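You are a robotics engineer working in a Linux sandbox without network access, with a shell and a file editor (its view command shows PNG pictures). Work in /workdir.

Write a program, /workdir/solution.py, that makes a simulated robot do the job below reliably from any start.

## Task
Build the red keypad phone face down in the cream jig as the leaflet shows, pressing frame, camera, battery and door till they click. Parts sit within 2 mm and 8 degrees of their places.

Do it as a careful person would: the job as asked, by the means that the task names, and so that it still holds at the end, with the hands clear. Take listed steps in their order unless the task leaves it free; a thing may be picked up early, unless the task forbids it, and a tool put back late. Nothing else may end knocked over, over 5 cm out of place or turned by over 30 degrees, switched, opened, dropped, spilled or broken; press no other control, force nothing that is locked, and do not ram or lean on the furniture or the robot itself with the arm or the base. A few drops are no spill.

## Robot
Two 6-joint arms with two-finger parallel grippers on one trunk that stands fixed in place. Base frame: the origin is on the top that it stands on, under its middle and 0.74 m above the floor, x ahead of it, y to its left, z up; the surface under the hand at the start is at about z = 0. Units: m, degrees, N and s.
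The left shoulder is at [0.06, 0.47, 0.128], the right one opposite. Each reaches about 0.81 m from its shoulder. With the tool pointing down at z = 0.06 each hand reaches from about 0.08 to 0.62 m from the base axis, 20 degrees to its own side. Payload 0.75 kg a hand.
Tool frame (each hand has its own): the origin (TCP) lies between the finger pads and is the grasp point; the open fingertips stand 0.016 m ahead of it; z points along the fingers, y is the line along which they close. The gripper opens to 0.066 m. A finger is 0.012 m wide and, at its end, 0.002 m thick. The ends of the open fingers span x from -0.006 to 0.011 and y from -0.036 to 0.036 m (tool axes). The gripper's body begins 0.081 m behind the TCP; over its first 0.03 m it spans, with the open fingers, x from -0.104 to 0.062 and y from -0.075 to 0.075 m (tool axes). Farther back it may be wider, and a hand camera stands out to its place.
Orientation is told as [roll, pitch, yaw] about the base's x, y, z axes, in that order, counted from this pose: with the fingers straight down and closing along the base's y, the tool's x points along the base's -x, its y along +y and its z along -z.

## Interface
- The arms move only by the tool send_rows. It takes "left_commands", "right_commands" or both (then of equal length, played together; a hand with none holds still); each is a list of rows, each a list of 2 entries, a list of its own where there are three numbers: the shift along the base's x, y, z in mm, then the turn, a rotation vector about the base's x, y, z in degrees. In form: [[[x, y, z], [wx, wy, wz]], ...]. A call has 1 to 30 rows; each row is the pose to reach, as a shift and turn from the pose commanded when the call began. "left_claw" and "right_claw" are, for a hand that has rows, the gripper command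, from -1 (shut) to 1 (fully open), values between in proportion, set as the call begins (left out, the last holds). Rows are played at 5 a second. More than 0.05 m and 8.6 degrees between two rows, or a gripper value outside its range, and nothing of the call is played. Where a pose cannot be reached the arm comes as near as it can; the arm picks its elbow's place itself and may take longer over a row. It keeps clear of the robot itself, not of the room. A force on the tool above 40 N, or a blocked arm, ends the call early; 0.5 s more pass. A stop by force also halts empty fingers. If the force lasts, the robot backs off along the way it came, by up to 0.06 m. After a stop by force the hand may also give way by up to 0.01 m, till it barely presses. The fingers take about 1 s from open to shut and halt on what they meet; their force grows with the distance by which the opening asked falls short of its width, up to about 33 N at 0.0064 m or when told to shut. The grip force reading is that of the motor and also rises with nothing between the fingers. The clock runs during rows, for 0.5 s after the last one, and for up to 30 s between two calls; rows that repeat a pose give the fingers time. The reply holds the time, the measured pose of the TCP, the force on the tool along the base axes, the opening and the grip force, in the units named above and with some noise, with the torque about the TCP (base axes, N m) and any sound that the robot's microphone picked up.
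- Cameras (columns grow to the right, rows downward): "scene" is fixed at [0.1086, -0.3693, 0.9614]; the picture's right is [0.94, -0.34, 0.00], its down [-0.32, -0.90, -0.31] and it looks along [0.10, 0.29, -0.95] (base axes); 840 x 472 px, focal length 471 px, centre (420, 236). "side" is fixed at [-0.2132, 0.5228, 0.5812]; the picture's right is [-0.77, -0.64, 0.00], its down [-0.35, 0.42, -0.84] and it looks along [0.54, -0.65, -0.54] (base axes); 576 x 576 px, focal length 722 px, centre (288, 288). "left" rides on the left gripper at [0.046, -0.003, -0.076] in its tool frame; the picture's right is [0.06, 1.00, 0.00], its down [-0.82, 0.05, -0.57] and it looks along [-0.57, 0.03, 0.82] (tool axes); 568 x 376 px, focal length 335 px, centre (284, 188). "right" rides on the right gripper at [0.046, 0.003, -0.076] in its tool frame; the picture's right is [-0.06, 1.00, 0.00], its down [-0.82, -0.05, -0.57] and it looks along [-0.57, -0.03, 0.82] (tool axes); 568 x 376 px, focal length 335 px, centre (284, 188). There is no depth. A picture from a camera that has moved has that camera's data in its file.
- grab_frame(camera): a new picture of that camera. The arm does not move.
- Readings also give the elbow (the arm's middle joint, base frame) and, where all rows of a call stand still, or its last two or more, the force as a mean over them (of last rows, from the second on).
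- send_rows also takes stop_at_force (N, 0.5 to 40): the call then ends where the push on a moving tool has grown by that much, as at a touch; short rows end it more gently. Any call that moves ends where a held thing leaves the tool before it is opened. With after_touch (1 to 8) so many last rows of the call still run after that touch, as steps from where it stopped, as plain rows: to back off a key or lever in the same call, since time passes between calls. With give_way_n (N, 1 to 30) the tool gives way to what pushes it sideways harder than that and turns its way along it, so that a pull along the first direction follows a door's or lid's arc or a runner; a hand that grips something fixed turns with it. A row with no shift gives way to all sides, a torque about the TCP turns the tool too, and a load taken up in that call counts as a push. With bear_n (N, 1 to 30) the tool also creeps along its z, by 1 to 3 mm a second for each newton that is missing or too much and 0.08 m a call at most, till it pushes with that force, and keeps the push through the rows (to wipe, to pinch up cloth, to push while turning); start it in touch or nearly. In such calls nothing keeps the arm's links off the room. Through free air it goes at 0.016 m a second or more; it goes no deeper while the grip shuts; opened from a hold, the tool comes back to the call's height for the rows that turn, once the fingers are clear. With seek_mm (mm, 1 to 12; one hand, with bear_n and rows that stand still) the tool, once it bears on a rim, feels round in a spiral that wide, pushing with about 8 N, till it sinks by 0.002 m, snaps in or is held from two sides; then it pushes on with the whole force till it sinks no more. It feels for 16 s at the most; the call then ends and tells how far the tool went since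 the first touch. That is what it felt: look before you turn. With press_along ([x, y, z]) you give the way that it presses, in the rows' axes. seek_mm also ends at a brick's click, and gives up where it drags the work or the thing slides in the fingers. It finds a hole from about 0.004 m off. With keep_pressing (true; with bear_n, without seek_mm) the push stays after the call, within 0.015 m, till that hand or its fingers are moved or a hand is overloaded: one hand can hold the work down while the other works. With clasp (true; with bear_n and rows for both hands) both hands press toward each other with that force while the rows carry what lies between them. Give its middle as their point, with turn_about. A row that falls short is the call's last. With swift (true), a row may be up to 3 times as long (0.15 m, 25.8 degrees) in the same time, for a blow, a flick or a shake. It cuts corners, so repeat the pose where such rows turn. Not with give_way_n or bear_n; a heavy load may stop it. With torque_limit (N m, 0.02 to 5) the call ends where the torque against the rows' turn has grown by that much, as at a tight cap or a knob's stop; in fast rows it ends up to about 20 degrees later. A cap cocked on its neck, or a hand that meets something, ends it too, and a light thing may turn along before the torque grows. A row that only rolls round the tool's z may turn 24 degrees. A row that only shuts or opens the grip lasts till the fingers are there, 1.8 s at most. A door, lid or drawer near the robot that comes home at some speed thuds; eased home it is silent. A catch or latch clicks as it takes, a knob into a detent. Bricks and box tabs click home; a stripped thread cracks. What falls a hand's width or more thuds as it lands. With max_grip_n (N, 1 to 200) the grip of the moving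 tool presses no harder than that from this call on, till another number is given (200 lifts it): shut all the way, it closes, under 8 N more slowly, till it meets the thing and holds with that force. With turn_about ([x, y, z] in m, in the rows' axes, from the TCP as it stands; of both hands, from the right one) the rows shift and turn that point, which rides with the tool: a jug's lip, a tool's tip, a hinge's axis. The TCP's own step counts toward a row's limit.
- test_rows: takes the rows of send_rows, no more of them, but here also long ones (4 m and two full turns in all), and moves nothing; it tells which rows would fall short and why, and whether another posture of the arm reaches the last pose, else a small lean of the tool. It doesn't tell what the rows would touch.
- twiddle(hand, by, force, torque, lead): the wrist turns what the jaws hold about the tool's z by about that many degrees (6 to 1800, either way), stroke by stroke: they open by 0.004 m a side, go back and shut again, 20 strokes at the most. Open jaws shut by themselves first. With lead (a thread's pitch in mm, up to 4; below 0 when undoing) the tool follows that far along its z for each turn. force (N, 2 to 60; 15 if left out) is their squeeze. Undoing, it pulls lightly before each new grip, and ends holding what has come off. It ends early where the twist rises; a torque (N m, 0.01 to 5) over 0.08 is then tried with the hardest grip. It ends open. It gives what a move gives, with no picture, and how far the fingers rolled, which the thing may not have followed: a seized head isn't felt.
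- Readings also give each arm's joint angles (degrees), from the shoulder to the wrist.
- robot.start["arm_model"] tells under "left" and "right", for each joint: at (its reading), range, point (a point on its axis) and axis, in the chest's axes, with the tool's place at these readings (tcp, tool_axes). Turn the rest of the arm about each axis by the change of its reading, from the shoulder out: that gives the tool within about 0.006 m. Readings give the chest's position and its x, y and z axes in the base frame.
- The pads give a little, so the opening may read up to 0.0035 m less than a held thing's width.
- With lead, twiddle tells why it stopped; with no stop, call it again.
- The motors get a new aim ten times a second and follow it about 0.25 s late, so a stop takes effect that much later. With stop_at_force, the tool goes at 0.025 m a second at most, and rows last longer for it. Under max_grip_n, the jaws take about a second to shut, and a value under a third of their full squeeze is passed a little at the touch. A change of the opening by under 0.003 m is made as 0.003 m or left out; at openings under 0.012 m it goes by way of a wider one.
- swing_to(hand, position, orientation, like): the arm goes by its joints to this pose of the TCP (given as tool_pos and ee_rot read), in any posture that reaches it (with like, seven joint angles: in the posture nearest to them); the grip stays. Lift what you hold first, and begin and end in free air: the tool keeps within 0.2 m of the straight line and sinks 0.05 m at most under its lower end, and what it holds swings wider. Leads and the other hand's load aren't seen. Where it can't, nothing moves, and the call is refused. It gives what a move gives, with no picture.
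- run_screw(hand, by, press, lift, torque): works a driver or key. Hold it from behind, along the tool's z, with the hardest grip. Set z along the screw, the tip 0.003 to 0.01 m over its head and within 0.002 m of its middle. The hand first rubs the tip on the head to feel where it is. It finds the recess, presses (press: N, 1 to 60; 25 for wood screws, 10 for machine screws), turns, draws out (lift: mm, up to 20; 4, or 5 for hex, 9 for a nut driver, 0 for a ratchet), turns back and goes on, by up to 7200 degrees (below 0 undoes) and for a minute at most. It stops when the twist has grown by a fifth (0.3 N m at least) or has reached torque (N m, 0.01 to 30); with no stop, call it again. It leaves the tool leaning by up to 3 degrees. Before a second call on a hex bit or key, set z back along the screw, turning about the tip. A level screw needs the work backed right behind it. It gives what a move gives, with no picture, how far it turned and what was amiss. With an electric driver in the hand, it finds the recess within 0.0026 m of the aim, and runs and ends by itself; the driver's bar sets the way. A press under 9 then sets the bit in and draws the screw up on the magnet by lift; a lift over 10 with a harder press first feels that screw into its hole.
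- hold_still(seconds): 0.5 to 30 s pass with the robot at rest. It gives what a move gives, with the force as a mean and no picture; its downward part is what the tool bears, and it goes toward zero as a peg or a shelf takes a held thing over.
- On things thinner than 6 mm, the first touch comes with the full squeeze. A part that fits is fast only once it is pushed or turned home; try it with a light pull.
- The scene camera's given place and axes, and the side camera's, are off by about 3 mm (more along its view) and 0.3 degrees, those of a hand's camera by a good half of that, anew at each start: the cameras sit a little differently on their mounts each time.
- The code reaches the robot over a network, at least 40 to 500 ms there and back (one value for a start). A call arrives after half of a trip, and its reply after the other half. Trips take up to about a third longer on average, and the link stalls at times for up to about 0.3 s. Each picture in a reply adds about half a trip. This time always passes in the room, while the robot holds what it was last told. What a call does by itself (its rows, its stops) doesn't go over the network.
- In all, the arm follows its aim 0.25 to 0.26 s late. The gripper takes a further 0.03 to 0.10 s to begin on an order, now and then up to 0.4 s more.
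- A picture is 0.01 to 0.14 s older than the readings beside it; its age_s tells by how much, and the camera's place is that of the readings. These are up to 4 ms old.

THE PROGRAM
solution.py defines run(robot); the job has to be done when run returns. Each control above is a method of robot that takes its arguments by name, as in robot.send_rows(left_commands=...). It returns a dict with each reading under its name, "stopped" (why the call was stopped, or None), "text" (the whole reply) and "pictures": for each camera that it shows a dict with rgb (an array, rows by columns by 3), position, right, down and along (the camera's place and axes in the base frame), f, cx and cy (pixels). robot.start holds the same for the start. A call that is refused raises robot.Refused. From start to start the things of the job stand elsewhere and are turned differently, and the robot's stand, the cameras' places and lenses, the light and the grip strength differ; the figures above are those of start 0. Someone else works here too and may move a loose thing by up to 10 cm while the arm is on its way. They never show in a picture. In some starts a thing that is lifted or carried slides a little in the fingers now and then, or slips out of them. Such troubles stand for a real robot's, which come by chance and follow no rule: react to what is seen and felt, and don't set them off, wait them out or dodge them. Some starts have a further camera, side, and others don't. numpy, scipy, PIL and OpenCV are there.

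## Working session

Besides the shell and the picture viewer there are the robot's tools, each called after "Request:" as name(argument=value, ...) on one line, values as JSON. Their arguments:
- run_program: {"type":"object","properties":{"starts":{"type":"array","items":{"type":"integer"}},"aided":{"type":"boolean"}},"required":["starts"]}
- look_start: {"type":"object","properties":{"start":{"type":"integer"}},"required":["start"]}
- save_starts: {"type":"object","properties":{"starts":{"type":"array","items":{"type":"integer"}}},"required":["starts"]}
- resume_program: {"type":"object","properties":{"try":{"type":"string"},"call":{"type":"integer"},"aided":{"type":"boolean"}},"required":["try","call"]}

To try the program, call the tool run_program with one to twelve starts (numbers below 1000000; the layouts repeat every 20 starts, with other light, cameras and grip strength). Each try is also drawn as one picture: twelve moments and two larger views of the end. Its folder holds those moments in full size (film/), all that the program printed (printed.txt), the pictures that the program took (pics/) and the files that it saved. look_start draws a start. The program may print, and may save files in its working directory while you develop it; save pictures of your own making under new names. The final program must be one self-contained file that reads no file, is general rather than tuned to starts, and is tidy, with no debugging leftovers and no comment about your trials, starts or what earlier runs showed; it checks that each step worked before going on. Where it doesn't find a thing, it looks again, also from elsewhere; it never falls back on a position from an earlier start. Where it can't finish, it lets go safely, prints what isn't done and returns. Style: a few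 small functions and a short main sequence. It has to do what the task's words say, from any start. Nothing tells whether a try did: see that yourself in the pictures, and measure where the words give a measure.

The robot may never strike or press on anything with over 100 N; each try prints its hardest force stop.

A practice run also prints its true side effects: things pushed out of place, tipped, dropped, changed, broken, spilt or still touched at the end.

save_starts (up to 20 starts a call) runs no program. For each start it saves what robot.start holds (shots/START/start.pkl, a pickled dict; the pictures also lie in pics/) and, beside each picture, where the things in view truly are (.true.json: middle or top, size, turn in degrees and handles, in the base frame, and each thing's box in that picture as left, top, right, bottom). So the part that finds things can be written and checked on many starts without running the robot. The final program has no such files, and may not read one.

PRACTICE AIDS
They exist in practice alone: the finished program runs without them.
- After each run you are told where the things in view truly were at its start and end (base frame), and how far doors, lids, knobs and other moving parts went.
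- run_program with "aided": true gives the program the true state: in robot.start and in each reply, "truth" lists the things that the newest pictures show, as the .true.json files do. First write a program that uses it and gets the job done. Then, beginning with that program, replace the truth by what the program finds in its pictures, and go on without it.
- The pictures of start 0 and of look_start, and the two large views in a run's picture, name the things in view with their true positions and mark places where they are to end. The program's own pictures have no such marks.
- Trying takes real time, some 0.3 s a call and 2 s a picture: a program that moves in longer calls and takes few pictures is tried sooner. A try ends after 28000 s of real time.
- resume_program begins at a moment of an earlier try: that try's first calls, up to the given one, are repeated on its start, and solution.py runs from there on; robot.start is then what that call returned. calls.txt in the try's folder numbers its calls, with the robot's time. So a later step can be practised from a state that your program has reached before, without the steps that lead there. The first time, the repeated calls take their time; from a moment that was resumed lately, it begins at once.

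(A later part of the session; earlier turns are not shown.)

View /workdir/runs/063_start234/film.png

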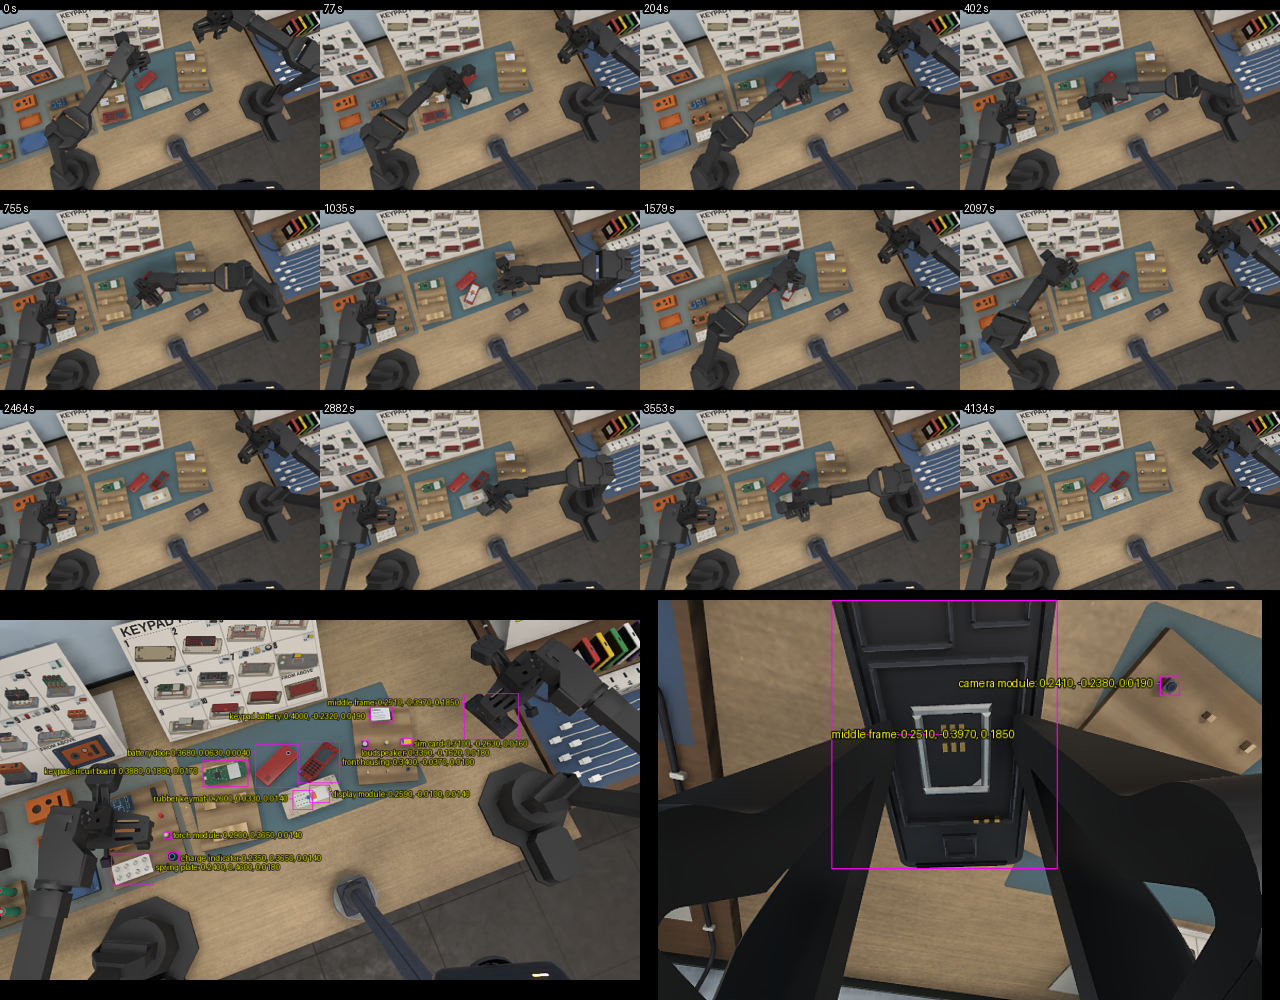

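```bash
cd /workdir; sed -n 330,700p solution.py
```

```text
    def propped(self, T):
        """Whether at T it lies on its own post."""
        return T[2, 3] > REST - 2.5 and (self.first is None or norm(gap(T, self.first)[:2]) < 4)

    def overturned(self, view, T):
        """Whether a view shows its stripe at neither end."""
        if self.stripe is None:
            return False
        spots = carry(inv(view.pose) @ T, [(x * self.stripe, y, 0) for x in (-1, 1) for y in (-4, 0, 4)])
        red, _, blue = lookup(view.image, view.pixels(spots)[None])[0].T
        return not np.any(blue > red + .02)

    def match(self, view, near, radius, sweep=360):
        return search(view, self.edges, near, radius, min(sweep, self.period), self.spots, self.colour)

    def goes(self, base, seat, rim, tips, top, grip=9, click=0):
        """Its seat on another thing, and the height over it at which all is clear of the seat's rim and
        catches; how high on it the fingertips hold it, and how hard; how high its middle is, where they
        press it; and how far it stands proud till it is clicked in."""
        self.base, self.seat, self.rim, self.click = base, flat(*seat), rim, click
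        self.tips, self.top, self.grip = tips, top, grip
        return self


def board_outline(z=1):
    corners = [(-44, -21.4), (47.5, -21.4), (47.5, -16), (53, -16), (53, 16), (47.5, 16), (47.5, 21.4),
               (-44, 21.4), (-44, 16), (-53, 16), (-53, -16), (-44, -16)]
    return [line((*a, z), (*b, z), (1, -1, .45), 0) for a, b in zip(corners, corners[1:] + corners[:1])]


def kit():
    """The jig, and the parts in the leaflet's order."""
    three, gold_edge = (-1, 0, 1), (-1, -.8, -.2)
    pale, gold, yellow = (.6, .61, .59), (.5, .42, .22), (.65, .55, .14)
    jig = Thing("jig", (146, 70, 4), None, [
        panel(0, 0, 0, 146, 70, (-1, -.6, -.3), 5.2),
        *(disc(67.5 * i, 29 * j, 1, 2.85, (1, 0, -1), count=12) for i in (-1, 1) for j in (-1, 1))], 180)
    housing = Thing("front housing", (112, 48, 5), (.3, .11, .1), [
        panel(0, 0, 4.2, 111.8, 47.9, FROM_RED, 5.5, 1.5), panel(21.9, 0, 2.2, 37.9, 30.9, TO_RED),
        *(panel(7.7 * i - 37.6, 11.35 * j + .15, 2.2, 6.25, 10, TO_RED, 1.5) for i in range(5) for j in three)])
    display = Thing("display", (41, 34, 2.7), pale, [
        panel(0, 0, 2.8, 41, 34, DARKER, 1.5, .3), line((-19, -9, 2.8), (-9, -9, 2.8), (0, .5, 1)),
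        line((-7.85, -8, 2.8), (-7.85, 8, 2.8), (0, .5, 1)), line((-9, 9, 2.8), (-19, 9, 2.8), (0, .5, 1))])
    keymat = Thing("keymat", (40, 36.2, 2.7), pale, [
        panel(0, 0, 2.5, 40.2, 36.3, DARKER, 2), disc(14.65, 0, 2.95, 5, (1, 1, .5)),
        *(disc(7.7 * i - 15.65, 11.35 * j, 3.05, 1.3, LIGHTER, count=6) for i in range(4) for j in three)])
    microphone = Thing("microphone", (8, 8, 3), gold, [
        panel(0, 0, 2.85, 8, 8, FROM_BLUE, 1.2, .55), disc(0, 0, 3.2, 2.2, (-1, -.2, 1))], 90)
    earpiece = Thing("earpiece", (7, 12, 3), gold, [
        panel(0, 0, 2.7, 7, 12, (1, .7, .3), 1.2, .45), panel(0, 0, 3.2, 4.7, 8.35, gold_edge, .3)], 180)
    board = Thing("circuit board", (106, 42.8, 2.4), (.25, .37, .28), [
        *board_outline(), panel(22.2, 0, 2.4, 28.15, 38.25, DARKER), panel(-19, 0, 1.9, 14, 16, (0, 1, 0), foot=1),
        panel(-49.5, 0, 2.6, 6.05, 8.1, DARKER)])
    frame = Thing("middle frame", (112, 48, 7), (.17, .17, .18), [
        panel(0, 0, 6.05, 111.8, 47.7, LIGHTER, 5.5, .3), panel(0, 0, 7.5, 29.7, 19.7, DARKER, 2),
        *(panel(3 * i - 5, 2.53 * j, 6.25, 3.3, 1.5, gold_edge, .3) for i in (-1, 1) for j in three),
        *(disc(26.4, 9.45 + 3.5 * j, 9.3, 1, gold_edge, count=4) for j in three)])
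    camera = Thing("camera", (9, 9, 5), (.17, .21, .35), [
        panel(0, 0, 3.9, 9, 9, (.6, 1, -.5), .8, .5), disc(0, 0, 6, 1.76, (.5, .2, -1), count=24)], 90)
    motor = Thing("vibration motor", (10, 10, 3), yellow, [
        disc(0, 0, 2.85, 4.93, (-.5, -.8, -1), count=20), disc(0, 0, 3.2, 3.32, (-.2, 0, 1))], 0)
    speaker = Thing("loudspeaker", (17.8, 17.8, 4.5), pale, [
        disc(0, 0, 3.5, 8.95, (1, .7, .3), .75, 28), disc(0, 0, 4.6, 6, DARKER, count=24)], 0)
    sim = Thing("SIM card", (25, 15, .8), yellow, [
        panel(0, 0, .8, 25, 15, FROM_GOLD, 2.9, 0), panel(-8.56, 0, .8, 5, 13, FROM_BLUE)])
    battery = Thing("battery", (53, 34, 4.6), pale, [
        panel(-2.35, 0, 4.5, 48.45, 34, DARKER), line((26.5, -16, 4.5), (26.5, 3, 4.5), (1, .6, 0), 0),
        *(panel(25, 9.5 + 3.5 * j, 5, 3.25, 2.35, gold_edge, .4) for j in three)])
    door = Thing("battery door", (112, 48, 8), (.48, .21, .19), [
        panel(0, 0, 7.25, 111.45, 47.45, FROM_RED, 5.5, -.3), disc(42, 0, 8.4, 5, (0, -1, -1)),
        disc(42, 0, 8.4, 3.65, LIGHTER), *(panel(3 * i - 46.33, -8.9, 8.1, 1.4, 12, TO_RED, .3) for i in range(5))])
    for part, post in ((earpiece, (-50, -82)), (microphone, (0, -82)), (camera, (50, -82)), (speaker, (-50, -8)),
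                       (motor, (5, -8)), (sim, (55, -8)), (battery, (0, 70))):
        part.post = flat(*post)
    board.hides, door.hides, sim.stripe = (display, keymat, microphone), (motor, speaker), 8.5
    jig.lies, frame.lies, door.lies = JIG_TOP, TABLE, TABLE
    return jig, [
        housing.goes(jig, (0, 0, 0), rim=4, tips=.3, top=4.2, grip=14),
        display.goes(housing, (22, 0, 1.85), rim=2.9, tips=-.9, top=3.3),
        keymat.goes(housing, (-22, 0, 1.75), rim=3, tips=-.6, top=3.5, grip=6),
        microphone.goes(housing, (-48.65, 0, 1.7), rim=3, tips=-.9, top=3.5),
        earpiece.goes(housing, (49, 0, 1.7), rim=3, tips=-.9, top=3.5),
        board.goes(housing, (0, 0, 5.9), rim=2, tips=-1.1, top=1),
        frame.goes(housing, (0, 0, 4), rim=7, tips=1.8, top=6, grip=16, click=1),
        camera.goes(frame, (42, 0, 6), rim=3, tips=-.9, top=6, click=2),
        motor.goes(frame, (-41, 12, 6), rim=3, tips=-.7, top=3),
        speaker.goes(frame, (-41, -9, 6), rim=3, tips=-.5, top=4.6),
        sim.goes(frame, (0, 0, 5.9), rim=2.2, tips=-1.1, top=.6, grip=5),
        battery.goes(frame, (0, 0, 7.4), rim=7, tips=-.6, top=4.6, grip=14, click=1.2),
        door.goes(frame, (0, 0, 6), rim=7, tips=1.5, top=7.5, grip=14, click=2)]


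# ---------------------------------------------------------------- an arm
# The hand's origin lies between the ends of the fingers.  With the fingers straight down its z is up,
# they close along its y, and its camera rides on the -x side.

HAND = pose((3.4, 0, 16), np.diag([-1., 1, -1]))
JOINTS = [0, 1, 3, 4, 5, 6]
OPEN, CRUISE, TOE = 66, 42, 4.85
SPRINGS = np.array([43, 265, 227, 10.4, 37, 10.4]) * RAD    # N m a degree
# How far the command lies from a joint that turns down (row 0) or up (row 1), for its load.
PLAY = np.array([[-.36, -1.65, -1.15, -.1, -.15, -.25], [.38, -.3, -.05, .1, .15, .25]])
BLADE = np.array([(-TOE, -.1, 0), (TOE, -.1, 0), (30, 6.9, 69), (-TOE, 2, 0), (-14.5, 22.9, 48)])
KNUCKLE = np.array([(-16, 9, 46), (-16, 60, 46), (33, 6, 66), (33, 60, 66)])
BULK = np.array([(x, y, z) for x, w, z in ((0, 38, 0), (-62, 75, 97), (107, 75, 97)) for y in (-w, w)])
WAIST = np.array([(x, y, z) for x, w, z in ((-35, 0, 0), (-62, 25, 80), (-40, 75, 65), (30, 75, 65), (107, 30, 97))
                  for y in (-w, w)])


def finger(points, opening, side):
    return (points + (0, opening / 2, 0)) * (1, side, 1)


def finger_edges(opening):
    rows = []
    for side in (1, -1):
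        toe, heel, root, corner, ridge = finger(BLADE, opening, side)
        for a, b, count in ((toe, heel, 10), (heel, .7 * root + .3 * heel, 20), (.6 * ridge + .4 * corner, corner, 14)):
            rows.append(line(*(a, b)[::side], LIGHTER, count=count)[1:-1])
    return np.vstack(rows)


def lowest(T, opening=0):
    """The height of the fingertips' lowest corner, for a hand at T."""
    return T[2, 3] - TOE * abs(T[2, 0]) - opening / 2 * abs(T[2, 1])


def cruising(T):
    """A pose of the hand, raised till the open fingers clear all that lies about."""
    return raised(T, max(0, CRUISE - lowest(T, OPEN)))


class Arm:
    """Joint angles are as the motors read them.  error holds what the six joints, the camera's mount
    (shift and turn) and the arm's foot (lean and shift) are off by."""

    def __init__(self, robot, side):
        self.robot, self.side, self.sign = robot, side, 1 if side == "left" else -1
        model, chest = robot.start["arm_model"][side], np.array(robot.start["chest position"])
        self.q = self.home = np.array(model["at"])[JOINTS]
        self.limits = np.array(model["range"])[JOINTS].T
        self.points = 1000 * (np.array(model["point"])[JOINTS] + chest)
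        self.axes = np.array(model["axis"])[JOINTS]
        self.axes /= norm(self.axes)[:, None]
        turn = Rotation.from_matrix(np.transpose(model["tool_axes"])).as_matrix()
        self.end = pose(1000 * (model["tcp"] + chest), turn) @ HAND
        self.mount = inv(self.end) @ camera_pose(robot.start["pictures"][side])
        self.error, self.play, self.pitches, self.clicks = np.zeros(16), PLAY.copy(), [], 0
        self.read(robot.start)
        self.command = self.q + self.play.mean(0) * self.load(self.q)

    def chain(self, q):
        """The hand's pose at these joint angles, and its shift and turn for a degree of each."""
        T, points, axes = np.eye(4), [], []
        for point, axis, angle in zip(self.points, self.axes, q - self.home):
            points.append(carry(T, point))
            axes.append(T[:3, :3] @ axis)
            turn = cv2.Rodrigues(axis * angle * RAD)[0]
            T = T @ pose(point - turn @ point, turn)
        T = T @ self.end
        return T, np.c_[np.cross(axes, T[:3, 3] - points) * RAD, axes].T

    def invert(self, T, q):
        for _ in range(30):
            now, J = self.chain(q)
            miss = gap(T, now)
            if abs(miss).max() < .002:
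                break
            step = np.linalg.solve(J.T @ J + .003 * np.eye(6), J.T @ miss)
            q = np.clip(q + step * min(1, 20 / abs(step).max()), *self.limits)
        return q

    def foot(self, error):
        return flat(*error[14:]) @ nudge((*self.points[0], *error[12:14], 0)) @ pose(-self.points[0])

    def hand_at(self, q, error=None):
        error = self.error if error is None else error
        return self.foot(error) @ self.chain(q + error[:6])[0]

    def camera_at(self, q, error):
        return self.hand_at(q, error) @ self.mount @ nudge(error[6:12])

    @property
    def hand(self):
        return self.hand_at(self.q)

    def bearing(self, place):
        return np.arctan2(*(place[:2] - self.points[0, :2])[::-1]) / RAD

    def joints(self, T):
        """The joint angles for a pose of the hand, or None where it is out of easy reach."""
        bearing, T = self.bearing(T[:3, 3]), inv(self.foot(self.error)) @ T
        q = self.invert(T, np.array([-self.sign * bearing, 10, 90, 0, 80, self.sign * wrap(heading(T) - bearing)]))
        fits = norm(gap(T, self.chain(q)[0])) < .1 and 25 < q[2] < 160 and 15 < q[4] < 121 and abs(q[5]) < 165
        return q - self.error[:6] if fits else None

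    def reach(self, T):
        """The joint angles for a pose that the hand has to take."""
        q = self.joints(T)
        if q is None:
            raise Setback("a place is out of the %s arm's reach" % self.side)
        return q

    def intrusion(self, T):
        """How far a hand at T reaches toward the pole in the robot's middle, its own shoulder and the leaflet."""
        points = carry(T, np.vstack([BULK, (BULK[2:] + BULK[[3, 5, 2, 4]]) / 2]))
        shoulder = norm(carry(inv(self.foot(self.error)) @ T, WAIST)[:, :2] - self.points[0, :2])
        return (3 * max(0, np.max(70 - norm(points[:, :2]))) + 3 * max(0, np.max(88 - shoulder))
                + max(0, np.max(points[:, 0] - 440 - .45 * points[:, 2])) / 2)

    def load(self, q):
        upper = self.points[2] - self.points[1]
        elbow = 306 * np.sin(np.arctan2(norm(upper[:2]), upper[2]) + (q[1] - self.home[1]) * RAD)
        reach = norm(self.hand_at(q)[:2, 3] - self.points[0, :2])
        return np.array([1, max(reach, 200) / 400, np.clip((reach - elbow) / 300, .6, 1.1), 1, 1, 1])

    def read(self, reply):
        self.reply, key = reply, self.side + "_"
        turn = Rotation.from_euler("xyz", reply[key + "ee_rot"], degrees=True).as_matrix() @ HAND[:3, :3]
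        T = pose(1000 * np.array(reply[key + "tool_pos"]), turn) @ HAND
        q = np.array(reply[key + "joint angles"])[JOINTS]
        now, J = self.chain(q)
        self.q = q + np.linalg.solve(J.T @ J + np.eye(6), J.T @ gap(T, now))
        self.opening = 1000 * reply[key + "gripper_width"]
        self.clicks += any("heard" in row and ("snap" in row or "click" in row) for row in reply["text"].split("\n"))

    def send(self, path, opening=None, **options):
        """Plays hand poses, as the motors would read them."""
        if opening is not None:
            options[self.side + "_claw"] = float(np.clip(2 * opening / OPEN - 1, -1, 1))
        for first in range(0, len(path), 30):
            part, start = path[first:first + 30], self.chain(self.command)[0] @ inv(HAND)
            rows = [gap(T @ inv(HAND), start).reshape(2, 3).tolist() for T in part]
            self.read(self.robot.send_rows(**{self.side + "_commands": rows}, **options))
            if self.reply["stopped"]:
                self.command = self.q
                raise Setback(self.reply["stopped"])
            self.command = self.invert(part[-1], self.q)

    def leg(self, start, end, pace):
        """Poses between two sets of joint angles, eased at both ends and never sagging below the line."""
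        low, high = self.chain(start)[0][2, 3], self.chain(end)[0][2, 3]
        for count in itertools.count(1):
            shares = np.cumsum(np.minimum(np.minimum(np.arange(count) + 1, count - np.arange(count)), 2.5))
            path = [self.chain(start)[0]]
            for share in shares / shares[-1]:
                T = self.chain(start + share * (end - start))[0]
                path.append(raised(T, max(0, low + share * (high - low) - T[2, 3])))
            steps = np.array([gap(a, b) for a, b in zip(path, path[1:])])
            if norm(steps[:, :3]).max() < pace and norm(steps[:, 3:]).max() < 8:
                return path[1:]

    def drive(self, *waypoints, pace=40, rest=0, opening=None):
        """Goes through sets of joint angles, leading each joint by what friction and weight hold it back."""
        path, q, command, self.pitches = [], self.q, self.command, []
        for goal in waypoints:
            lead = np.where(goal > q, self.play[1], self.play[0]) * self.load(goal)
            aim = np.where(abs(goal - q) > .012, goal + lead, command)
            path += self.leg(command, aim, pace)
            q, command = goal, aim
        self.send(path + path[-1:] * rest, opening)

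    def travel(self, goal, opening=None):
        """Up, over and down to a pose of the hand.  Tells whether it got there."""
        for _ in range(2):
            far = norm(gap(self.hand, goal)[:2]) > 15 or norm(gap(self.hand, goal)[3:]) > 10
            ends = [cruising(T) for T in (self.hand, goal) if far and lowest(T, OPEN) < CRUISE - 5]
            self.drive(*(q for q in map(self.joints, ends) if q is not None), self.reach(goal), rest=1, opening=opening)
            if norm(gap(self.hand, goal)[:2]) < 9 and norm(gap(self.hand, goal)[3:]) < 5:
                return True
            self.anchor()
        return False

    def near(self, goal, length, within, height, sag=0):
        """Whether the ends of a thing of that length in the hand are so near to where they should be."""
        x, y, z, *turn = gap(self.hand, goal)
        x, y = abs(carry(flat(yaw=-heading(goal)), (x, y, 0))[:2])
        beside = max(x, y + length / 2 * RAD * abs(turn[2]))
        return beside < within and -height - sag < z < height and np.abs(turn).max() < 1.2

    def settle(self, goal, length, within, height, sag=0, tries=24):
        """Works the hand near to a pose.

        The motors' aim scatters whenever it changes, most when the hand is told to turn.  So the hand is
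        turned first, and then shifted by short pushes, between which friction holds the joints."""
        for attempt in range(tries):
            if self.near(goal, length, within, height, sag):
                return True
            miss = abs(gap(self.hand, goal))
            if attempt > 2 and miss.max() > 9:
                raise Setback("the arm does not follow")
            skew = length / 2 * RAD * miss[5]
            if not self.pitches or skew > .8 * within or miss[3:].max() > 1 or miss[:3].max() > 5:
                self.turn(goal)
            else:
                self.push(goal[:3, 3], within - skew, height)
        return False

    def turn(self, goal):
        aim = self.invert(inv(self.foot(self.error)) @ goal, self.q + self.error[:6]) - self.error[:6]
        play = self.play * self.load(aim)
        hold = aim + play.mean(0)
        lead = np.where(abs(aim - self.q) > .25, aim + np.where(aim > self.q, play[1], play[0]), hold)
        lead[5] = aim[5] + np.sign(aim - self.q)[5] * .7
        self.send(self.leg(self.command, lead, 8) + [self.chain(hold)[0]] * 4)
        self.pitches = [hold[1] + hold[2] + self.q[4]]

    def push(self, place, within, height):
        """One push toward a place, with the hand's commanded turn, and so its pitch, kept as it is."""
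        q, play, pitch = self.q, (self.play * self.load(self.q))[:, :3], np.mean(self.pitches[-4:])
        J, miss = self.chain(q)[1][:3], place - self.hand[:3, 3]
        slack = pitch - q[4] - np.sum((q[:3] + play.mean(0))[1:])
        waist, wrist = np.linalg.solve(J[:2, [0, 4]], miss[:2])
        if abs(miss[2]) < .8 * height and abs(slack - wrist) < .35:
            step, share = np.array([waist, 0, 0]), np.array([0, .6, .4])
            hold = q[:3] + step + play.mean(0) + share * (slack - wrist)
            pulse = hold - share * .2 * np.sign(wrist) * (abs(wrist) * 3.8 > .6 * within)
        else:
            step = np.linalg.solve(J[:, :3] - np.outer(J[:, 4], (0, 1, 1)), miss - slack * J[:, 4])
            hold = q[:3] + step + play.mean(0)
            pulse = hold - (0, 0, .25 * np.sign(step[1]))
        needed, way = abs(step) > (.09 * within, .03, .1), np.int32(step > 0)
        pulse = np.where(needed, q[:3] + step + play[way, range(3)], pulse)
        turn, kept = self.chain(self.command)[0][:3, :3], self.pitches
        self.send([pose(self.chain(np.r_[a, q[3], pitch - a[1] - a[2], q[5]])[0][:3, 3], turn)
                   for a in (pulse, pulse, hold, hold)])
        short = step - (self.q - q)[:3]
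        stuck = short * step > .75 * step ** 2
        self.play[way, range(3)] += needed * np.clip(.35 * short + .04 * np.sign(short) * stuck, -.08, .08)
        self.play = np.clip(self.play, PLAY - .25, PLAY + .25)
        self.pitches = kept + [hold[1] + hold[2] + self.q[4] + .12 * np.tanh(2.5 * np.sum((pulse - hold)[1:]))]

    def bear(self, q, force, rows=6):
        """Winds up the joints' springs so that the fingertips, at these joint angles, exert that force."""
        wound = self.chain(q + self.error[:6])[1][:3].T @ force / RAD / 1000 / SPRINGS
        play = self.play * self.load(q)
        aim = q + wound + play.mean(0) + np.tanh(wound / .05) * (play[1] - play[0]) / 2
        start = self.command
        self.send([self.chain(start + share * (aim - start))[0] for share in np.arange(1, rows + 1) / rows])

    def drag(self, way, sink):
        """Draws what the fingertips bear on along a way, by a growing pull, till it is there or sinks so far."""
        start, unit, pull, done, aside = self.hand, way / (norm(way) + 1e-9), .25, 0, 0
        for _ in range(12 + int(norm(way) / 1.5)):
            ahead, force = unit * np.clip(norm(way) - done, 0, 2.5) - aside / 2, pull * unit - np.tanh(aside / 4)
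            self.bear(self.invert(flat(*ahead) @ self.chain(self.q)[0], self.q), (*force, -3), rows=2)
            gone = gap(self.hand, start)
            pull, done = pull + .25 * (gone[:2] @ unit < done + 1), gone[:2] @ unit
            aside = gone[:2] - done * unit
            if done > norm(way) + 1 or gone[2] < -sink or pull > 2.8 or self.q[2] < 26:
                break

    def lift(self, by=22, opening=None):
        self.drive(self.invert(raised(self.chain(self.q)[0], by), self.q), pace=10, rest=1, opening=opening)

    def fingers(self, opening, **options):
        self.send([self.chain(self.command)[0]], opening, **options)

    def look(self):
        view = View(self.robot.grab_frame(camera=self.side)["pictures"][self.side])
        view.pose = self.camera_at(self.q, self.error)
        hidden = [carry(self.hand, finger(body, self.opening, side)) for body in (BLADE, KNUCKLE) for side in (1, -1)]
        view.bare = view.without()
        return view.without(*hidden)

    def vantage(self, place, distance, yaw=0, pitch=0, roll=0):
        """The hand's pose from which its camera looks at a place; yaw counts from the arm's bearing."""
        turn = Rotation.from_euler("xyz", (roll, pitch, self.bearing(place) + yaw), degrees=True).as_matrix()
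        return pose(place, turn) @ pose(-carry(self.mount, (0, 0, distance)))
```

```bash
cd /workdir; sed -n 700,1020p solution.py
```

```text
    def anchor(self):
        """Sets the robot's command, which it alters at a stop or near its own body, to one that is known."""
        standing = self.q + self.play.mean(0) * self.load(self.q)
        if abs(self.command - standing).max() > 1.2:
            self.command = standing
        T = self.chain(self.command)[0]
        with contextlib.suppress(self.robot.Refused):
            self.read(self.robot.swing_to(
                hand=self.side, position=((T @ inv(HAND))[:3, 3] / 1000).tolist(),
                like=list(self.reply[self.side + "_joint angles"]),
                orientation=Rotation.from_matrix(T[:3, :3]).as_euler("xyz", degrees=True).tolist()))

    def park(self):
        """Draws back beside its own shoulder."""
        self.travel(flat(250, 390 * self.sign, 190, -20 * self.sign), OPEN)
        self.anchor()


# ---------------------------------------------------------------- finding things

MIDDLE = flat(290, -40, 0, -90)
NOWHERE = np.zeros((0, 3))
SPOTS = [flat(x, y) for x in (140, 270, 400) for y in range(-380, 300, 150)]
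WIDE = [(0, 25), (0, 10), (0, -5), (40, 10), (-40, 10), (0, 45)]
OBLIQUE = [(0, -15), (90, 0, 25), (-90, 0, -25), (0, 40, 25), (0, 40, -25)]
JIG_VIEWS = [(180, 0, 0, 0), (150, 60, 0, 0), (150, -60, 0, 0), (220, 0, -22, 0), (170, 0, 0, 25),
             (170, 0, 0, -25), (150, 0, 22, 0), (140, 125, 5, 0), (140, -125, 5, 0), (135, 0, 0, 0)]


def level(T, z=None):
    return flat(T[0, 3], T[1, 3], T[2, 3] if z is None else z, heading(T))


def calibrate(arm, jig):
    """Learns the arm's and its camera's errors, and the jig's turn, from views of the jig and the fingers.
    Tells whether the jig was seen well enough."""
    angles, jigs, tips = [], [], []
    spread = np.r_[[4] * 6, [2] * 3, [.25] * 3, .5, .5, 8, 8, .3, .02, .02, 2]
    arm.jig = jig.pose

    def predict(x):
        return [inv(arm.camera_at(q, x[:16])) @ jig.pose @ nudge((0, 0, *x[16:])) for q in angles] + \
               [inv(arm.mount @ nudge(x[6:12]))] * len(tips)

    for rank, stance in enumerate(JIG_VIEWS):
        goal = arm.vantage(arm.jig[:3, 3], *stance)
        if arm.joints(goal) is None or arm.intrusion(goal) or rank > 3 and not jigs:
            continue
        arm.travel(goal, OPEN)
        view = arm.look()
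        tries = []
        for tilt in itertools.product((0, -4, 4), repeat=2):
            _, guess = search(view, jig.edges, arm.jig @ nudge((0, 0, 0, *tilt, 0)), 50, 24)
            tries.append(Sighting(view, jig.edges, guess, (9, 9, 9, 5, 5, 5), (9, 7, 5, 4, 3, 2, 1.5, 1.5)))
            if tries[-1].score > .85:
                break
        best = max(tries, key=lambda s: s.score)
        if best.score > .7 and best.shown > .4:
            angles.append(arm.q)
            jigs.append(best)
        tip = Sighting(view.bare, finger_edges(arm.opening), arm.hand, (3, 3, 3, .4, .4, .4), (12, 8, 5, 3, 2, 1.5))
        tips += [tip] if tip.score > .7 else []
        if jigs:
            x = adjust(jigs + tips, predict, spread)
            arm.error, arm.jig = x[:16], jig.pose @ nudge((0, 0, *x[16:]))
    return len(jigs) >= 4


def spot(view, thing, near, radius):
    """The best match of a thing in a wide view, on a rest or on the table."""
    return max((thing.match(view, level(near, z), radius) for z in (REST, TABLE)), key=lambda match: match[0])


def merit(view, part, seen):
    """How well a sighting bears out a part's edges and its colour."""
    spots, shown = view.pixels(carry(seen.seen, part.spots)), min(1, seen.shown / (.5 if part.size[0] > 100 else .8))
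    return seen.score * shown * likeness(view, spots[None], part.colour).mean()


def recognise(view, part, near):
    """The best sighting of a part close to a pose, level or leaning, or None."""
    def attempt(T, reach, turn, tilt, doubt):
        guess = part.match(view, T, reach, turn)[1]
        seen = Sighting(view, part.edges, guess, (3, 3, 2 + tilt / 2, tilt, tilt, 4), CLOSING)
        return max(best, (merit(view, part, seen) - doubt, seen), key=lambda pair: pair[0])

    best = -1, None
    best = attempt(near, 15, 30, 1, 0)
    for z in (near[2, 3], REST, TABLE, 8, 24):
        if best[0] < .85:
            best = attempt(level(near, z), 45, 360, 1, .05)
    for step, reach, turn in ((24, 25, 360), (12, 10, 24)):
        around = level(near) if turn == 360 else best[1].pose
        for tilt in itertools.product((-step, 0, step), repeat=2):
            if best[0] < .8:
                best = attempt(around @ nudge((0, 0, 0, *tilt, 0)), reach, turn, 6, .05)
    return best[1] if best[0] >= .5 else None


def triangulate(part, views, sightings):
    """A part's pose as the second of two views has it, and the worse view's merit for that.
    The first view may be a little displaced, as the arm is not quite where it reads."""
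    T = sightings[1].pose

    def predict(x):
        return inv(views[0].pose) @ flat(*x[6:]) @ T @ nudge(x), inv(views[1].pose) @ T @ nudge(x)

    for _ in range(2):
        x = adjust(sightings, predict, (20, 20, 20, 5, 5, 10, .6, .6, .6))
        poses = [view.pose @ seen for view, seen in zip(views, predict(x))]
        sightings = [Sighting(view, part.edges, guess, (.5, .5, .5, 1, 1, 1)) for view, guess in zip(views, poses)]
        T = poses[1]
    agree = norm(x[6:]) < 3.5 and all(norm(gap(seen.pose, guess)[:3]) < 1.2 for seen, guess in zip(sightings, poses))
    return T, agree * min(merit(view, part, seen) for view, seen in zip(views, sightings))


def in_hand(view, part, guess):
    """A part's sighting between the fingers, where it may have slid along them or swung."""
    seen = Sighting(view, part.marks, guess, (1.5, .15, .3, .4, 1.5 if part.long else .2, .4), CLOSING)
    if seen.score < .8:
        spread, tilts = ((2, .2, 1.2, .5, 3, .6), range(-12, 13, 4)) if part.long else ((2, .2, .3, .4, .2, .4), [0])
        slid = max((Sighting(view, part.marks, guess @ nudge((x, 0, 0, 0, tilt, 0)), spread)
                    for x in range(-8, 9, 2) for tilt in tilts), key=lambda sighting: sighting.score)
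        if slid.score > seen.score + .15:
            return slid
    return seen


def squared(held):
    """The turn of a thing in the hand once the flat fingers have set its sides true."""
    side = np.array([0, np.sign(held[1, 1]), 0])
    along = held[:3, 0] * (1, 0, 1) / norm(held[::2, 0][:2])
    return np.c_[along, side, np.cross(along, side)]


# ---------------------------------------------------------------- handling the parts

class Bench:
    """The two arms, the jig and the parts."""

    def __init__(self, robot):
        self.robot, self.arms, self.busy = robot, [Arm(robot, "left"), Arm(robot, "right")], None
        self.jig, self.parts = kit()
        self.held = self.taken = None    # the pose of a part in the hand, and the hand's when it took it
        self.missed = False              # whether the last grip failed
        self.plates = []                 # the poses of the two rests' base plates

    def use(self, arm):
        """Lets one arm work at a time."""
        if self.busy not in (None, arm):
            self.busy.park()
        self.busy = arm
        return arm

    def overview(self):
        self.use(None)
        return View(self.robot.grab_frame(camera="scene")["pictures"]["scene"])

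    def survey(self):
        """Gives the jig and the parts a first place from the scene camera."""
        for arm in self.arms:
            arm.park()
        view = self.overview()
        small = [part for part in self.parts if part.post is not None]
        score, rest = search(view, np.vstack([moved(p.edges, p.post) for p in small]), raised(MIDDLE, REST), 340)
        for part in small if score > .2 else []:
            part.pose = rest @ part.post
            view = view.without(part.corners(part.pose))
        for thing in [self.jig] + sorted(self.parts, key=lambda p: -p.size[0]):
            if thing.post is None:
                score, T = thing.match(view, level(MIDDLE, thing.lies), 340)
                if score > .3:
                    thing.pose, view = T, view.without(thing.corners(T))
        for part, post in ((small[-1], small[-1].post), (self.parts[0], flat(-1, -80))):
            self.plates += [part.pose @ inv(post)] if part.pose is not None else []

    def find_jig(self):
        for lead in self.leads(self.jig):
            self.jig.pose = level(lead, JIG_TOP)
            if all(calibrate(self.use(arm), self.jig) for arm in self.arms[::-1]):
                return
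        raise Trouble("the jig is not to be found")

    def nearest(self, T):
        return sorted(self.arms, key=lambda arm: norm(arm.points[0, :2] - T[:2, 3]))

    def view_of(self, T, distance, stances, arms=None):
        """A hand's view of a place, from the first stance that is in reach and clear of the room."""
        options = []
        for arm, (rank, stance) in itertools.product(arms or self.nearest(T)[:1], enumerate(stances)):
            goal = cruising(arm.vantage(T[:3, 3], distance, *stance))
            if arm.joints(goal) is not None:
                options.append((arm.intrusion(goal) + rank, arm, goal))
        if not options:
            return None
        _, arm, goal = min(options, key=lambda option: option[0])
        self.use(arm).travel(goal, OPEN)
        return arm.look()

    def leads(self, part):
        """Poses at which a part may lie: where it was last seen, then the best of ever more views."""
        if part.pose is not None:
            yield part.pose
        known = [p.pose for p in self.parts[::-1] if p.pose is not None and not p.fitted and p.size[0] < 30]
        around = part.pose if part.pose is not None else known[0] if known else MIDDLE
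        for place in [around, None] + sorted(SPOTS, key=lambda T: norm(gap(T, around)[:2])):
            if place is None:
                view, place, radius = self.overview(), MIDDLE, 340
            else:
                view, radius = self.view_of(place, 240, WIDE), 170
            for least in (.25, .3) if view else ():
                score, T = spot(view, part, flat(*place[:2, 3], 0, heading(around)), radius)
                if score > least:
                    yield T
                view = view.without(part.corners(T))

    def ground(self, part, points):
        """The height of what is known to lie at these points, but for the part itself."""
        jig, others = (self.busy or self.arms[0]).jig, [p for p in self.parts if p is not part and not p.fitted]
        phone = self.parts[0].size + 8 * bool(part.click)
        boxes = [(jig, self.jig.size, JIG_TOP), (jig, phone, (jig @ part.built)[2, 3] + part.rim)]
        boxes += [(T, PLATE, PLATE[2]) for T in self.plates]
        boxes += [(p.pose, p.size, p.pose[2, 3] + p.size[2]) for p in others if p.pose is not None]
        boxes += [(p.first, .7 * p.size, p.first[2, 3]) for p in self.parts if p.first is not None]
        return np.max([top * covered(T, size, points) for T, size, top in boxes], 0)

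    def grip_point(self, part, T):
        """Where along a part at T, and how high on it, the fingertips have the most room."""
        if part.propped(T):
            return 0, part.tips
        options = []
        for x in np.array([0, -.15, .15, -.3, .3]) * part.size[0] * (part.size[0] > 30):
            points = carry(T, [(x + dx, side * (part.size[1] / 2 + dy), 0)
                               for dx, dy, side in itertools.product((-5, 5), (3, 6), (-1, 1))])
            tips = max(part.tips, np.max(self.ground(part, points) - points[:, 2]))
            options.append((tips + abs(x) / 15, x, min(tips, 4, max(part.tips, part.size[2] - 1.8))))
        return min(options)[1:]

    def grasp(self, part, T, favoured=None):
        """The best arm for a part at T and its hand's pose on the part, or twice None.

        A hand that leans outward keeps the elbow bent, where the arm is steadier."""
        seat, (x, tips), options = self.jig.pose @ part.built, self.grip_point(part, T), [(np.inf, None, None)]
        for arm, turn, lean in itertools.product(self.arms, (0, 180), range(-21, 22, 3)):
            hold = flat(x, 0, tips + TOE * abs(lean) * RAD, turn) @ leaning(lean)
            qs = [arm.joints(raised(end @ hold, 25)) for end in (T, seat)]
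            if all(q is not None and q[2] > 30 for q in qs):
                strain = 200 / qs[0][2] + 500 / qs[1][2] + sum(abs(q[5]) / 40 + max(0, q[2] - 130) / 10 for q in qs)
                strain += .25 * abs(lean) + 2 * max(0, abs(lean) - 15) + arm.intrusion(T @ hold)
                options.append((strain - 20 * (arm is (favoured or part.taker)), arm, hold))
        return min(options, key=lambda option: option[0])[1:]

    def examine(self, part, lead):
        """Looks at a lead from the side and from above.  Tells whether the two views agree on the part."""
        arm, hold = self.grasp(part, lead)
        if not arm:
            return False
        yaw = wrap(heading(lead @ hold) - arm.bearing(lead[:3, 3]))
        stances = [(yaw + k * np.sign(yaw), 0) for k in (-70, 70, -45, 45)] + OBLIQUE
        first = self.view_of(lead, 135, stances[part.looks % 9:] + stances[:part.looks % 9], [arm])
        part.looks += 1
        one = first and recognise(first, part, lead)
        if not one:
            return False
        part.pose = level(one.pose)
        other, hold = self.grasp(part, part.pose, arm)
        if other is not arm:
            return False
        above = raised(part.pose @ hold, max(18, CRUISE - 4 - part.pose[2, 3] - hold[2, 3]))
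        if not arm.travel(above, min(OPEN, part.size[1] + 16)):
            return False
        arm.anchor()
        second = arm.look()
        two = recognise(second, part, one.pose)
        if not two:
            return False
        T, score = triangulate(part, [first, second], [one, two])
        sure = score >= (.6 if part.long else .5)
        askew = norm(T[2, :2]) > 4 * RAD and norm(T[2, :2] * part.size[:2]) > 1.2
        part.pose = level(two.pose) if not sure else T if askew else level(T)
        return sure

    def locate(self, part):
        """Finds a part, and ends with the open hand over it."""
        for lead in self.leads(part):
            for _ in range(3):
                part.pose = lead
                if self.examine(part, lead):
                    return
                if part.pose is lead:
                    break
                lead = part.pose
        raise Trouble("the %s is not to be found" % part.name)

    def approach(self, part):
        """Finds a part.  After a failed grip, first draws it or its neighbour to a better place."""
        self.locate(part)
        if self.missed and self.on_phone(part):
            self.missed = False
            self.shove(part)
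            raise Setback("it could only be drawn toward its seat")
        if self.missed and not part.propped(part.pose):
            self.make_room(part)
            self.locate(part)

    def straddle(self, part):
        """Lowers the fingers on both sides of a part.  Beside one that lies on something, they feel for that."""
        arm = self.busy
        for T in (part.pose, level(part.pose)):
            other, hold = self.grasp(part, T, arm)
            if other is arm:
                break
        else:
            raise Setback("it lies out of this hand's reach")
        goal = T @ hold
        if not part.propped(T):
            arm.fingers(part.size[1] + 7)
            arm.settle(goal @ flat(z=part.size[2] + 1 - hold[2, 3]), part.size[0], .8, 1)
        if part.propped(T) or self.grip_point(part, T)[1] > .5:
            arm.settle(goal, part.size[0], .8, .45, tries=24 if part.propped(T) else 8)
```

```bash
cd /workdir; sed -n 1020,1320p solution.py
```

```text
            arm.settle(goal, part.size[0], .8, .45, tries=24 if part.propped(T) else 8)
        else:
            arm.bear(arm.reach(goal), (0, 0, -2))
            arm.bear(arm.q, (0, 0, -.7), rows=3)
        if lowest(inv(part.pose) @ arm.hand) > part.size[2] + .5 or norm(gap(arm.hand, goal)[:2]) > 3:
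            raise Setback("the fingers do not get round it")

    def pick(self, part):
        """Grips a part and lifts it."""
        self.approach(part)
        arm, self.missed = self.busy, True
        overturned = part.taker and part.overturned(arm.look(), part.pose)
        self.straddle(part)
        for grip in (part.grip, part.grip + 4):
            if arm.opening > part.size[1] + .5:
                arm.fingers(0, max_grip_n=grip)
        self.held, self.taken = inv(arm.hand) @ part.pose, arm.hand
        if not self.holds(part):
            raise Setback("the fingers missed it")
        self.held, self.missed = pose(self.held[:3, 3] * (1, 0, 1), squared(self.held)), False
        if not part.taker:
            part.first, part.taker = part.pose, arm
        arm.lift(12)
        if not self.holds(part):
            raise Setback("it slipped")
        if overturned:
            self.turn_over(part)
            raise Setback("it lay upside down")

    def turn_over(self, part):
        """Turns a card over: the hands tilt toward each other, and the other takes it by its ends and lays it down."""
        giver, taker = sorted(self.arms, key=lambda arm: arm is not self.busy)
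        meeting, lean = flat(270, 0, 230, 90 * taker.sign), np.clip(self.held[0, 2] / RAD, -13, 13)
        giver.travel(meeting @ leaning(-55) @ flat(yaw=90 * giver.sign) @ leaning(-lean))
        goal = pose((giver.hand @ self.held)[:3, 3], meeting[:3, :3]) @ leaning(55) @ flat(z=-3)
        with contextlib.suppress(Setback):    # the card may leave the giver as the taker grips
            taker.travel(goal @ flat(z=30), OPEN)
            taker.travel(goal)
            taker.turn(goal)
            taker.fingers(0, max_grip_n=part.grip)
        free, self.busy = (giver, taker) if abs(taker.opening - part.size[0]) < 3 else (taker, giver)
        free.fingers(part.size[0] + 4)
        free.travel(free.hand @ flat(z=40))
        free.park()
        self.busy.anchor()
        part.pose = self.busy.jig
        place = part.pose[:3, 3] + self.way_out(part)
        part.pose = flat(*place[:2], self.ground(part, place), self.busy.bearing(place))
        self.put_down(raised(part.pose, 2.5) @ leaning(-18))

    def touch(self, part, T, margin):
        """Sets the shut fingertips lightly on the middle of a part at T.  Gives the hand's pose for that."""
        arm = self.busy
        arm.fingers(0)
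        goal = pose(carry(T, (0, 0, part.top)), arm.hand[:3, :3])
        goal = raised(goal, min(TOE, part.size[0] / 4) * abs(goal[2, 0]))
        arm.travel(raised(goal, 9 + margin))
        arm.settle(raised(goal, 3.5 + margin), 0, .8, 1.2)
        arm.bear(arm.reach(goal), (0, 0, -3))
        return goal

    def way_out(self, part, spared=NOWHERE):
        """The shift that takes a part, without climbing, off some points and to even ground with room to grip."""
        arm, room = self.busy, np.vstack([part.patch(margin, .6) for margin in (0, 6, 12, 18)])
        options = []
        for yaw in heading(part.pose) + np.arange(0, 360, 15):
            ways = np.outer(np.arange(0, 101, 5), flat(yaw=yaw)[:3, 0])
            under = self.ground(part, part.patch() + ways[:, None])
            climbs = np.cumsum(np.maximum(0, np.diff(under, axis=0, prepend=under[:1])).mean(1))
            for way, heights, climb in list(zip(ways, under, climbs))[3::2]:
                T, uneven = flat(*way) @ part.pose, np.r_[heights, self.ground(part, room + way)] - heights.min()
                cost = 60 * abs(uneven).mean() + 150 * climb + 10 * covered(T, part.size, spared).sum()
                cost += norm(way) / 5 + norm(gap(T, arm.jig)[:2]) / 5 + arm.intrusion(flat(*way) @ arm.hand)
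                options.append((cost + 30 * (arm.joints(flat(*way) @ arm.hand) is None), way))
        return min(options, key=lambda option: option[0])[1]

    def on_phone(self, part):
        return covered(self.busy.jig, self.parts[0].size, part.pose[:3, 3])

    def shove(self, part, spared=NOWHERE):
        """Draws a part under the shut fingertips: to its seat if it lies on the phone, else toward free ground."""
        arm = self.busy
        self.touch(part, part.pose, 2)
        if self.on_phone(part):
            way = gap(arm.jig @ part.due, part.pose)
            arm.drag(way[:2], abs(way[2]) + 1.5)
        else:
            arm.drag(self.way_out(part, spared)[:2], REST)
        part.pose = flat(*arm.hand[:2, 3], min(part.pose[2, 3], arm.hand[2, 3] - part.top), heading(part.pose))
        arm.bear(arm.q, (0, 0, 0))
        arm.lift()

    def make_room(self, part):
        """For a part that the fingers could not get at: by turns, draws a loose part beside it away, or itself."""
        arm, above, room = self.busy, self.busy.hand, part.patch(30)
        view, crowding = self.view_of(part.pose, 220, WIDE, [arm]), []
        arm.travel(above)
        for other in self.parts if view else ():
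            if other is not part and not other.fitted and other.lies == TABLE:
                beside = view.without(part.corners(part.pose), self.jig.corners(arm.jig))
                seen = recognise(beside, other, other.match(beside, level(part.pose, TABLE), 110)[1])
                other.pose = level(seen.pose) if seen else other.pose
                if seen and covered(other.pose, other.size, room).any():
                    crowding += [] if covered(part.pose, part.size + 16, other.pose[:3, 3]) else [other]
        part.shoves += 1
        if crowding and part.shoves % 2:
            self.shove(crowding[0], room)
        else:
            self.shove(part)

    def holds(self, part):
        return self.held is not None and -3 < self.busy.opening - part.size[1] < .5

    def seat(self, view, part):
        """A part's seat, from what a view shows of the jig and of the large parts that are in it."""
        arm, fitted = self.busy, [p for p in self.parts if p.fitted]
        jig, spread, seen = arm.jig, (.7, .7, .4, .2, .2, .25), {}
        for rank, thing in enumerate([self.jig] + fitted):
            if thing.long:
                free = view.without(*(p.corners(jig @ p.built) for p in fitted[rank:]))
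                sighting = Sighting(free, thing.edges, jig @ thing.built, spread, CLOSING[2 * bool(rank):])
                if not rank or sighting.shown > .1 and sighting.score > .6:
                    seen[thing], jig = sighting, jig if rank else sighting.pose
        offsets = {thing: thing.offset for thing in seen if thing.base}

        def predict(x):
            for (thing, offset), (dx, dy, yaw) in zip(offsets.items(), x[6:].reshape(-1, 3)):
                thing.offset = offset @ flat(dx, dy, 0, yaw)
            return [inv(view.pose) @ arm.jig @ nudge(x) @ thing.built for thing in seen]

        slack = np.repeat([.25 if thing.base is self.jig else .15 for thing in offsets], 3)
        x = adjust(seen.values(), predict, np.r_[spread, slack])
        return view.pose @ predict(x)[0] @ part.due

    def over(self, part, seat):
        """The hand's pose that holds a part, as level as the arm can, just clear of its seat's rim."""
        for tilt in sorted(range(-20, 21), key=abs):
            T = seat @ leaning(tilt) @ inv(self.held)
            T = raised(T, part.rim + max(part.size[0] / 2 * abs(tilt) * RAD, seat[2, 3] - lowest(T)))
            q = self.busy.joints(raised(T, 10))
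            if q is not None and q[2] > 30:
                return T
        raise Trouble("the %s cannot be held over its seat" % part.name)

    def aim(self, part):
        """From one picture: the hand's pose for letting go of a part, as that now sits in the fingers."""
        arm = self.busy
        view = arm.look()
        seen = in_hand(view, part, arm.hand @ self.held)
        if seen.score < .35:
            raise Setback("it is not to be seen between the fingers")
        self.held = inv(arm.hand) @ seen.pose
        return self.over(part, self.seat(view.without(part.corners(seen.pose)), part))

    def place(self, part):
        """Brings a part over its seat, by as many looks as it takes, and lets it in."""
        arm, length = self.busy, part.size[0] * bool(part.period)
        arm.travel(raised(self.over(part, arm.jig @ part.due), 10))
        goal = self.aim(part)
        for _ in range(8):
            if not arm.near(goal, length, 1.5, 3, sag=4):
                if gap(arm.hand, goal)[2] < 3:
                    arm.lift(5)
                arm.settle(raised(goal, 3), length, 1, 1.5)
            arm.settle(goal, length, .3, 1, sag=4, tries=12)
            goal = self.aim(part)
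            if arm.clicks or arm.near(goal, length, .4, 1.3, sag=4):
                part.pose, self.held = level(arm.hand @ self.held), None
                arm.fingers(part.size[1] + 5)
                return arm.lift()
        raise Setback("the hand does not come to rest over the seat")

    def inspect(self, part):
        """Looks at a part's seat with the hand upright.  Gives the seat, and how far the part lies off it."""
        arm = self.busy
        seat = arm.jig @ part.due
        stances = [flat(*carry(seat, (0, 0, 27)), heading(arm.hand)) @ leaning(lean)
                   for lean in sorted(range(-15, 16, 3), key=abs)]
        goal = next((T for T in stances if (q := arm.joints(T)) is not None and q[2] > 35), arm.hand)
        if norm(gap(goal, arm.hand)[:3]) > 8 or norm(gap(goal, arm.hand)[3:]) > 2:
            arm.travel(goal)
        arm.fingers(OPEN)
        view = arm.look()
        seat = self.seat(view.without(part.corners(seat)), part)
        due = raised(seat, 0 if arm.clicks else part.click)
        guesses = due, part.match(view, due, 8, 16)[1]
        seen = max((Sighting(view, part.edges, T, (2, 2, .5, 1.5, 1.5, 4), CLOSING[:-1]) for T in guesses),
                   key=lambda sighting: merit(view, part, sighting))
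        if merit(view, part, seen) < .35 or part.overturned(view, seen.pose):
            return seat, np.inf
        ray = gap(seen.pose, view.pose)[:3]    # the picture tells least along this
        found = flat(*np.clip(gap(due, seen.pose)[2], -1.5, 1.5) * ray / ray[2]) @ seen.pose
        miss = abs(local_gap(found, due))
        part.pose, part.offset = level(found), level(inv(seat) @ found, 0)
        return seat, max(miss[0], miss[1] + part.size[0] / 2 * RAD * miss[5] * bool(part.period), miss[2])

    def press(self, part, seat, astray):
        """Presses on a part with the shut fingertips, till it clicks if it should, and tells how high it stands.
        One that lies astray is first drawn to its seat under a light touch."""
        arm, clicks = self.busy, self.busy.clicks
        goal = self.touch(part, seat @ part.offset, 2 * astray)
        if astray:
            arm.drag(gap(seat, seat @ part.offset)[:2], 1.2)
        q = arm.q if astray else arm.reach(goal)
        for force in range(8, 32, 4):
            if not part.click or arm.clicks > clicks or gap(arm.hand, goal)[2] > part.click + 1.2:
                break
            arm.bear(q, (0, 0, -force))
        height = gap(arm.hand, goal)[2]
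        arm.bear(arm.q, (0, 0, 0))
        arm.lift()
        return height

    def home(self, part):
        """Works a part that lies on or close to its seat into it.  Tells whether it clicked, or else is right in."""
        arm = self.busy
        seat, miss = self.inspect(part)
        astray = miss > (1.5 if part.click else .9)
        for allowed in (1.4, 1.4, 1.6, 1.6, 2, 2):
            if miss > 4.5 and not arm.clicks:
                break
            height = self.press(part, seat, astray and not arm.clicks)
            seat, miss = self.inspect(part)
            if arm.clicks if part.click else not astray and miss + max(height, 0) < allowed:
                return True
            astray = not astray
        return False

    def put_down(self, goal):
        """Lets go of what the hand holds, with the hand at that pose."""
        arm = self.busy
        arm.travel(raised(goal, 8))
        arm.settle(raised(goal, 1), 0, 1, 1, tries=8)
        self.held = None
        arm.fingers(arm.opening + 8)
        arm.lift()

    def recover(self, part):
        """Gets the hand clear after a setback, and notes where a part that left it should be."""
        arm = self.busy
        if self.held is not None and ("left the tool" in (arm.reply["stopped"] or "") or not self.holds(part)):
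            part.pose, self.held = level(arm.hand @ self.held, min(REST, arm.hand[2, 3])), None
            arm.fingers(min(OPEN, max(arm.opening, part.size[1]) + 6))
        arm.lift(max(3, CRUISE + 10 - arm.hand[2, 3]))
        arm.anchor()

    def fit(self, part):
        """Picks a part, places it, presses it home and checks it; after a setback, goes on from how things stand.
        A part that was fitted before is only looked at, if it still lies right."""
        placed, failed, self.missed = part.fitted, False, False
        for arm in self.arms:
            arm.clicks = 0
        for attempt in range(16):
            try:
                if failed and self.busy:
                    self.recover(part)
                    loose = self.held is None and part.pose is not None
                    placed = loose and norm(gap(part.pose, self.busy.jig @ part.built)[:2]) < 5
                if part.fitted and self.inspect(part)[1] < 1.4:
                    return
                part.fitted = failed = False
                if self.held is not None and attempt % 3 == 2:
                    self.put_down(self.taken)
                if not placed:
                    if self.held is None:
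                        self.pick(part)
                    self.place(part)
                if self.home(part):
                    part.fitted = True
                    return
                placed, part.offset = False, np.eye(4)
            except (Setback, self.robot.Refused) as setback:
                print("Setback with the %s: %s" % (part.name, setback))
                failed = True
        raise Trouble("the %s does not go in" % part.name)

    def leave(self):
        """Lets go of what is held and takes the hand out of the way."""
        if self.held is not None:
            self.put_down(self.taken)
        self.use(None)


# ---------------------------------------------------------------- the job

def run(robot):
    bench = Bench(robot)
    try:
        bench.survey()
        bench.find_jig()
        for part in bench.parts:
            for step in (*part.hides, part):
                bench.fit(step)
        print("The phone is built.")
    except Exception as trouble:
        print("Stopped: %s.  Not fitted: %s." % (trouble, ", ".join(p.name for p in bench.parts if not p.fitted)))
    with contextlib.suppress(Setback, robot.Refused):
        bench.leave()
```

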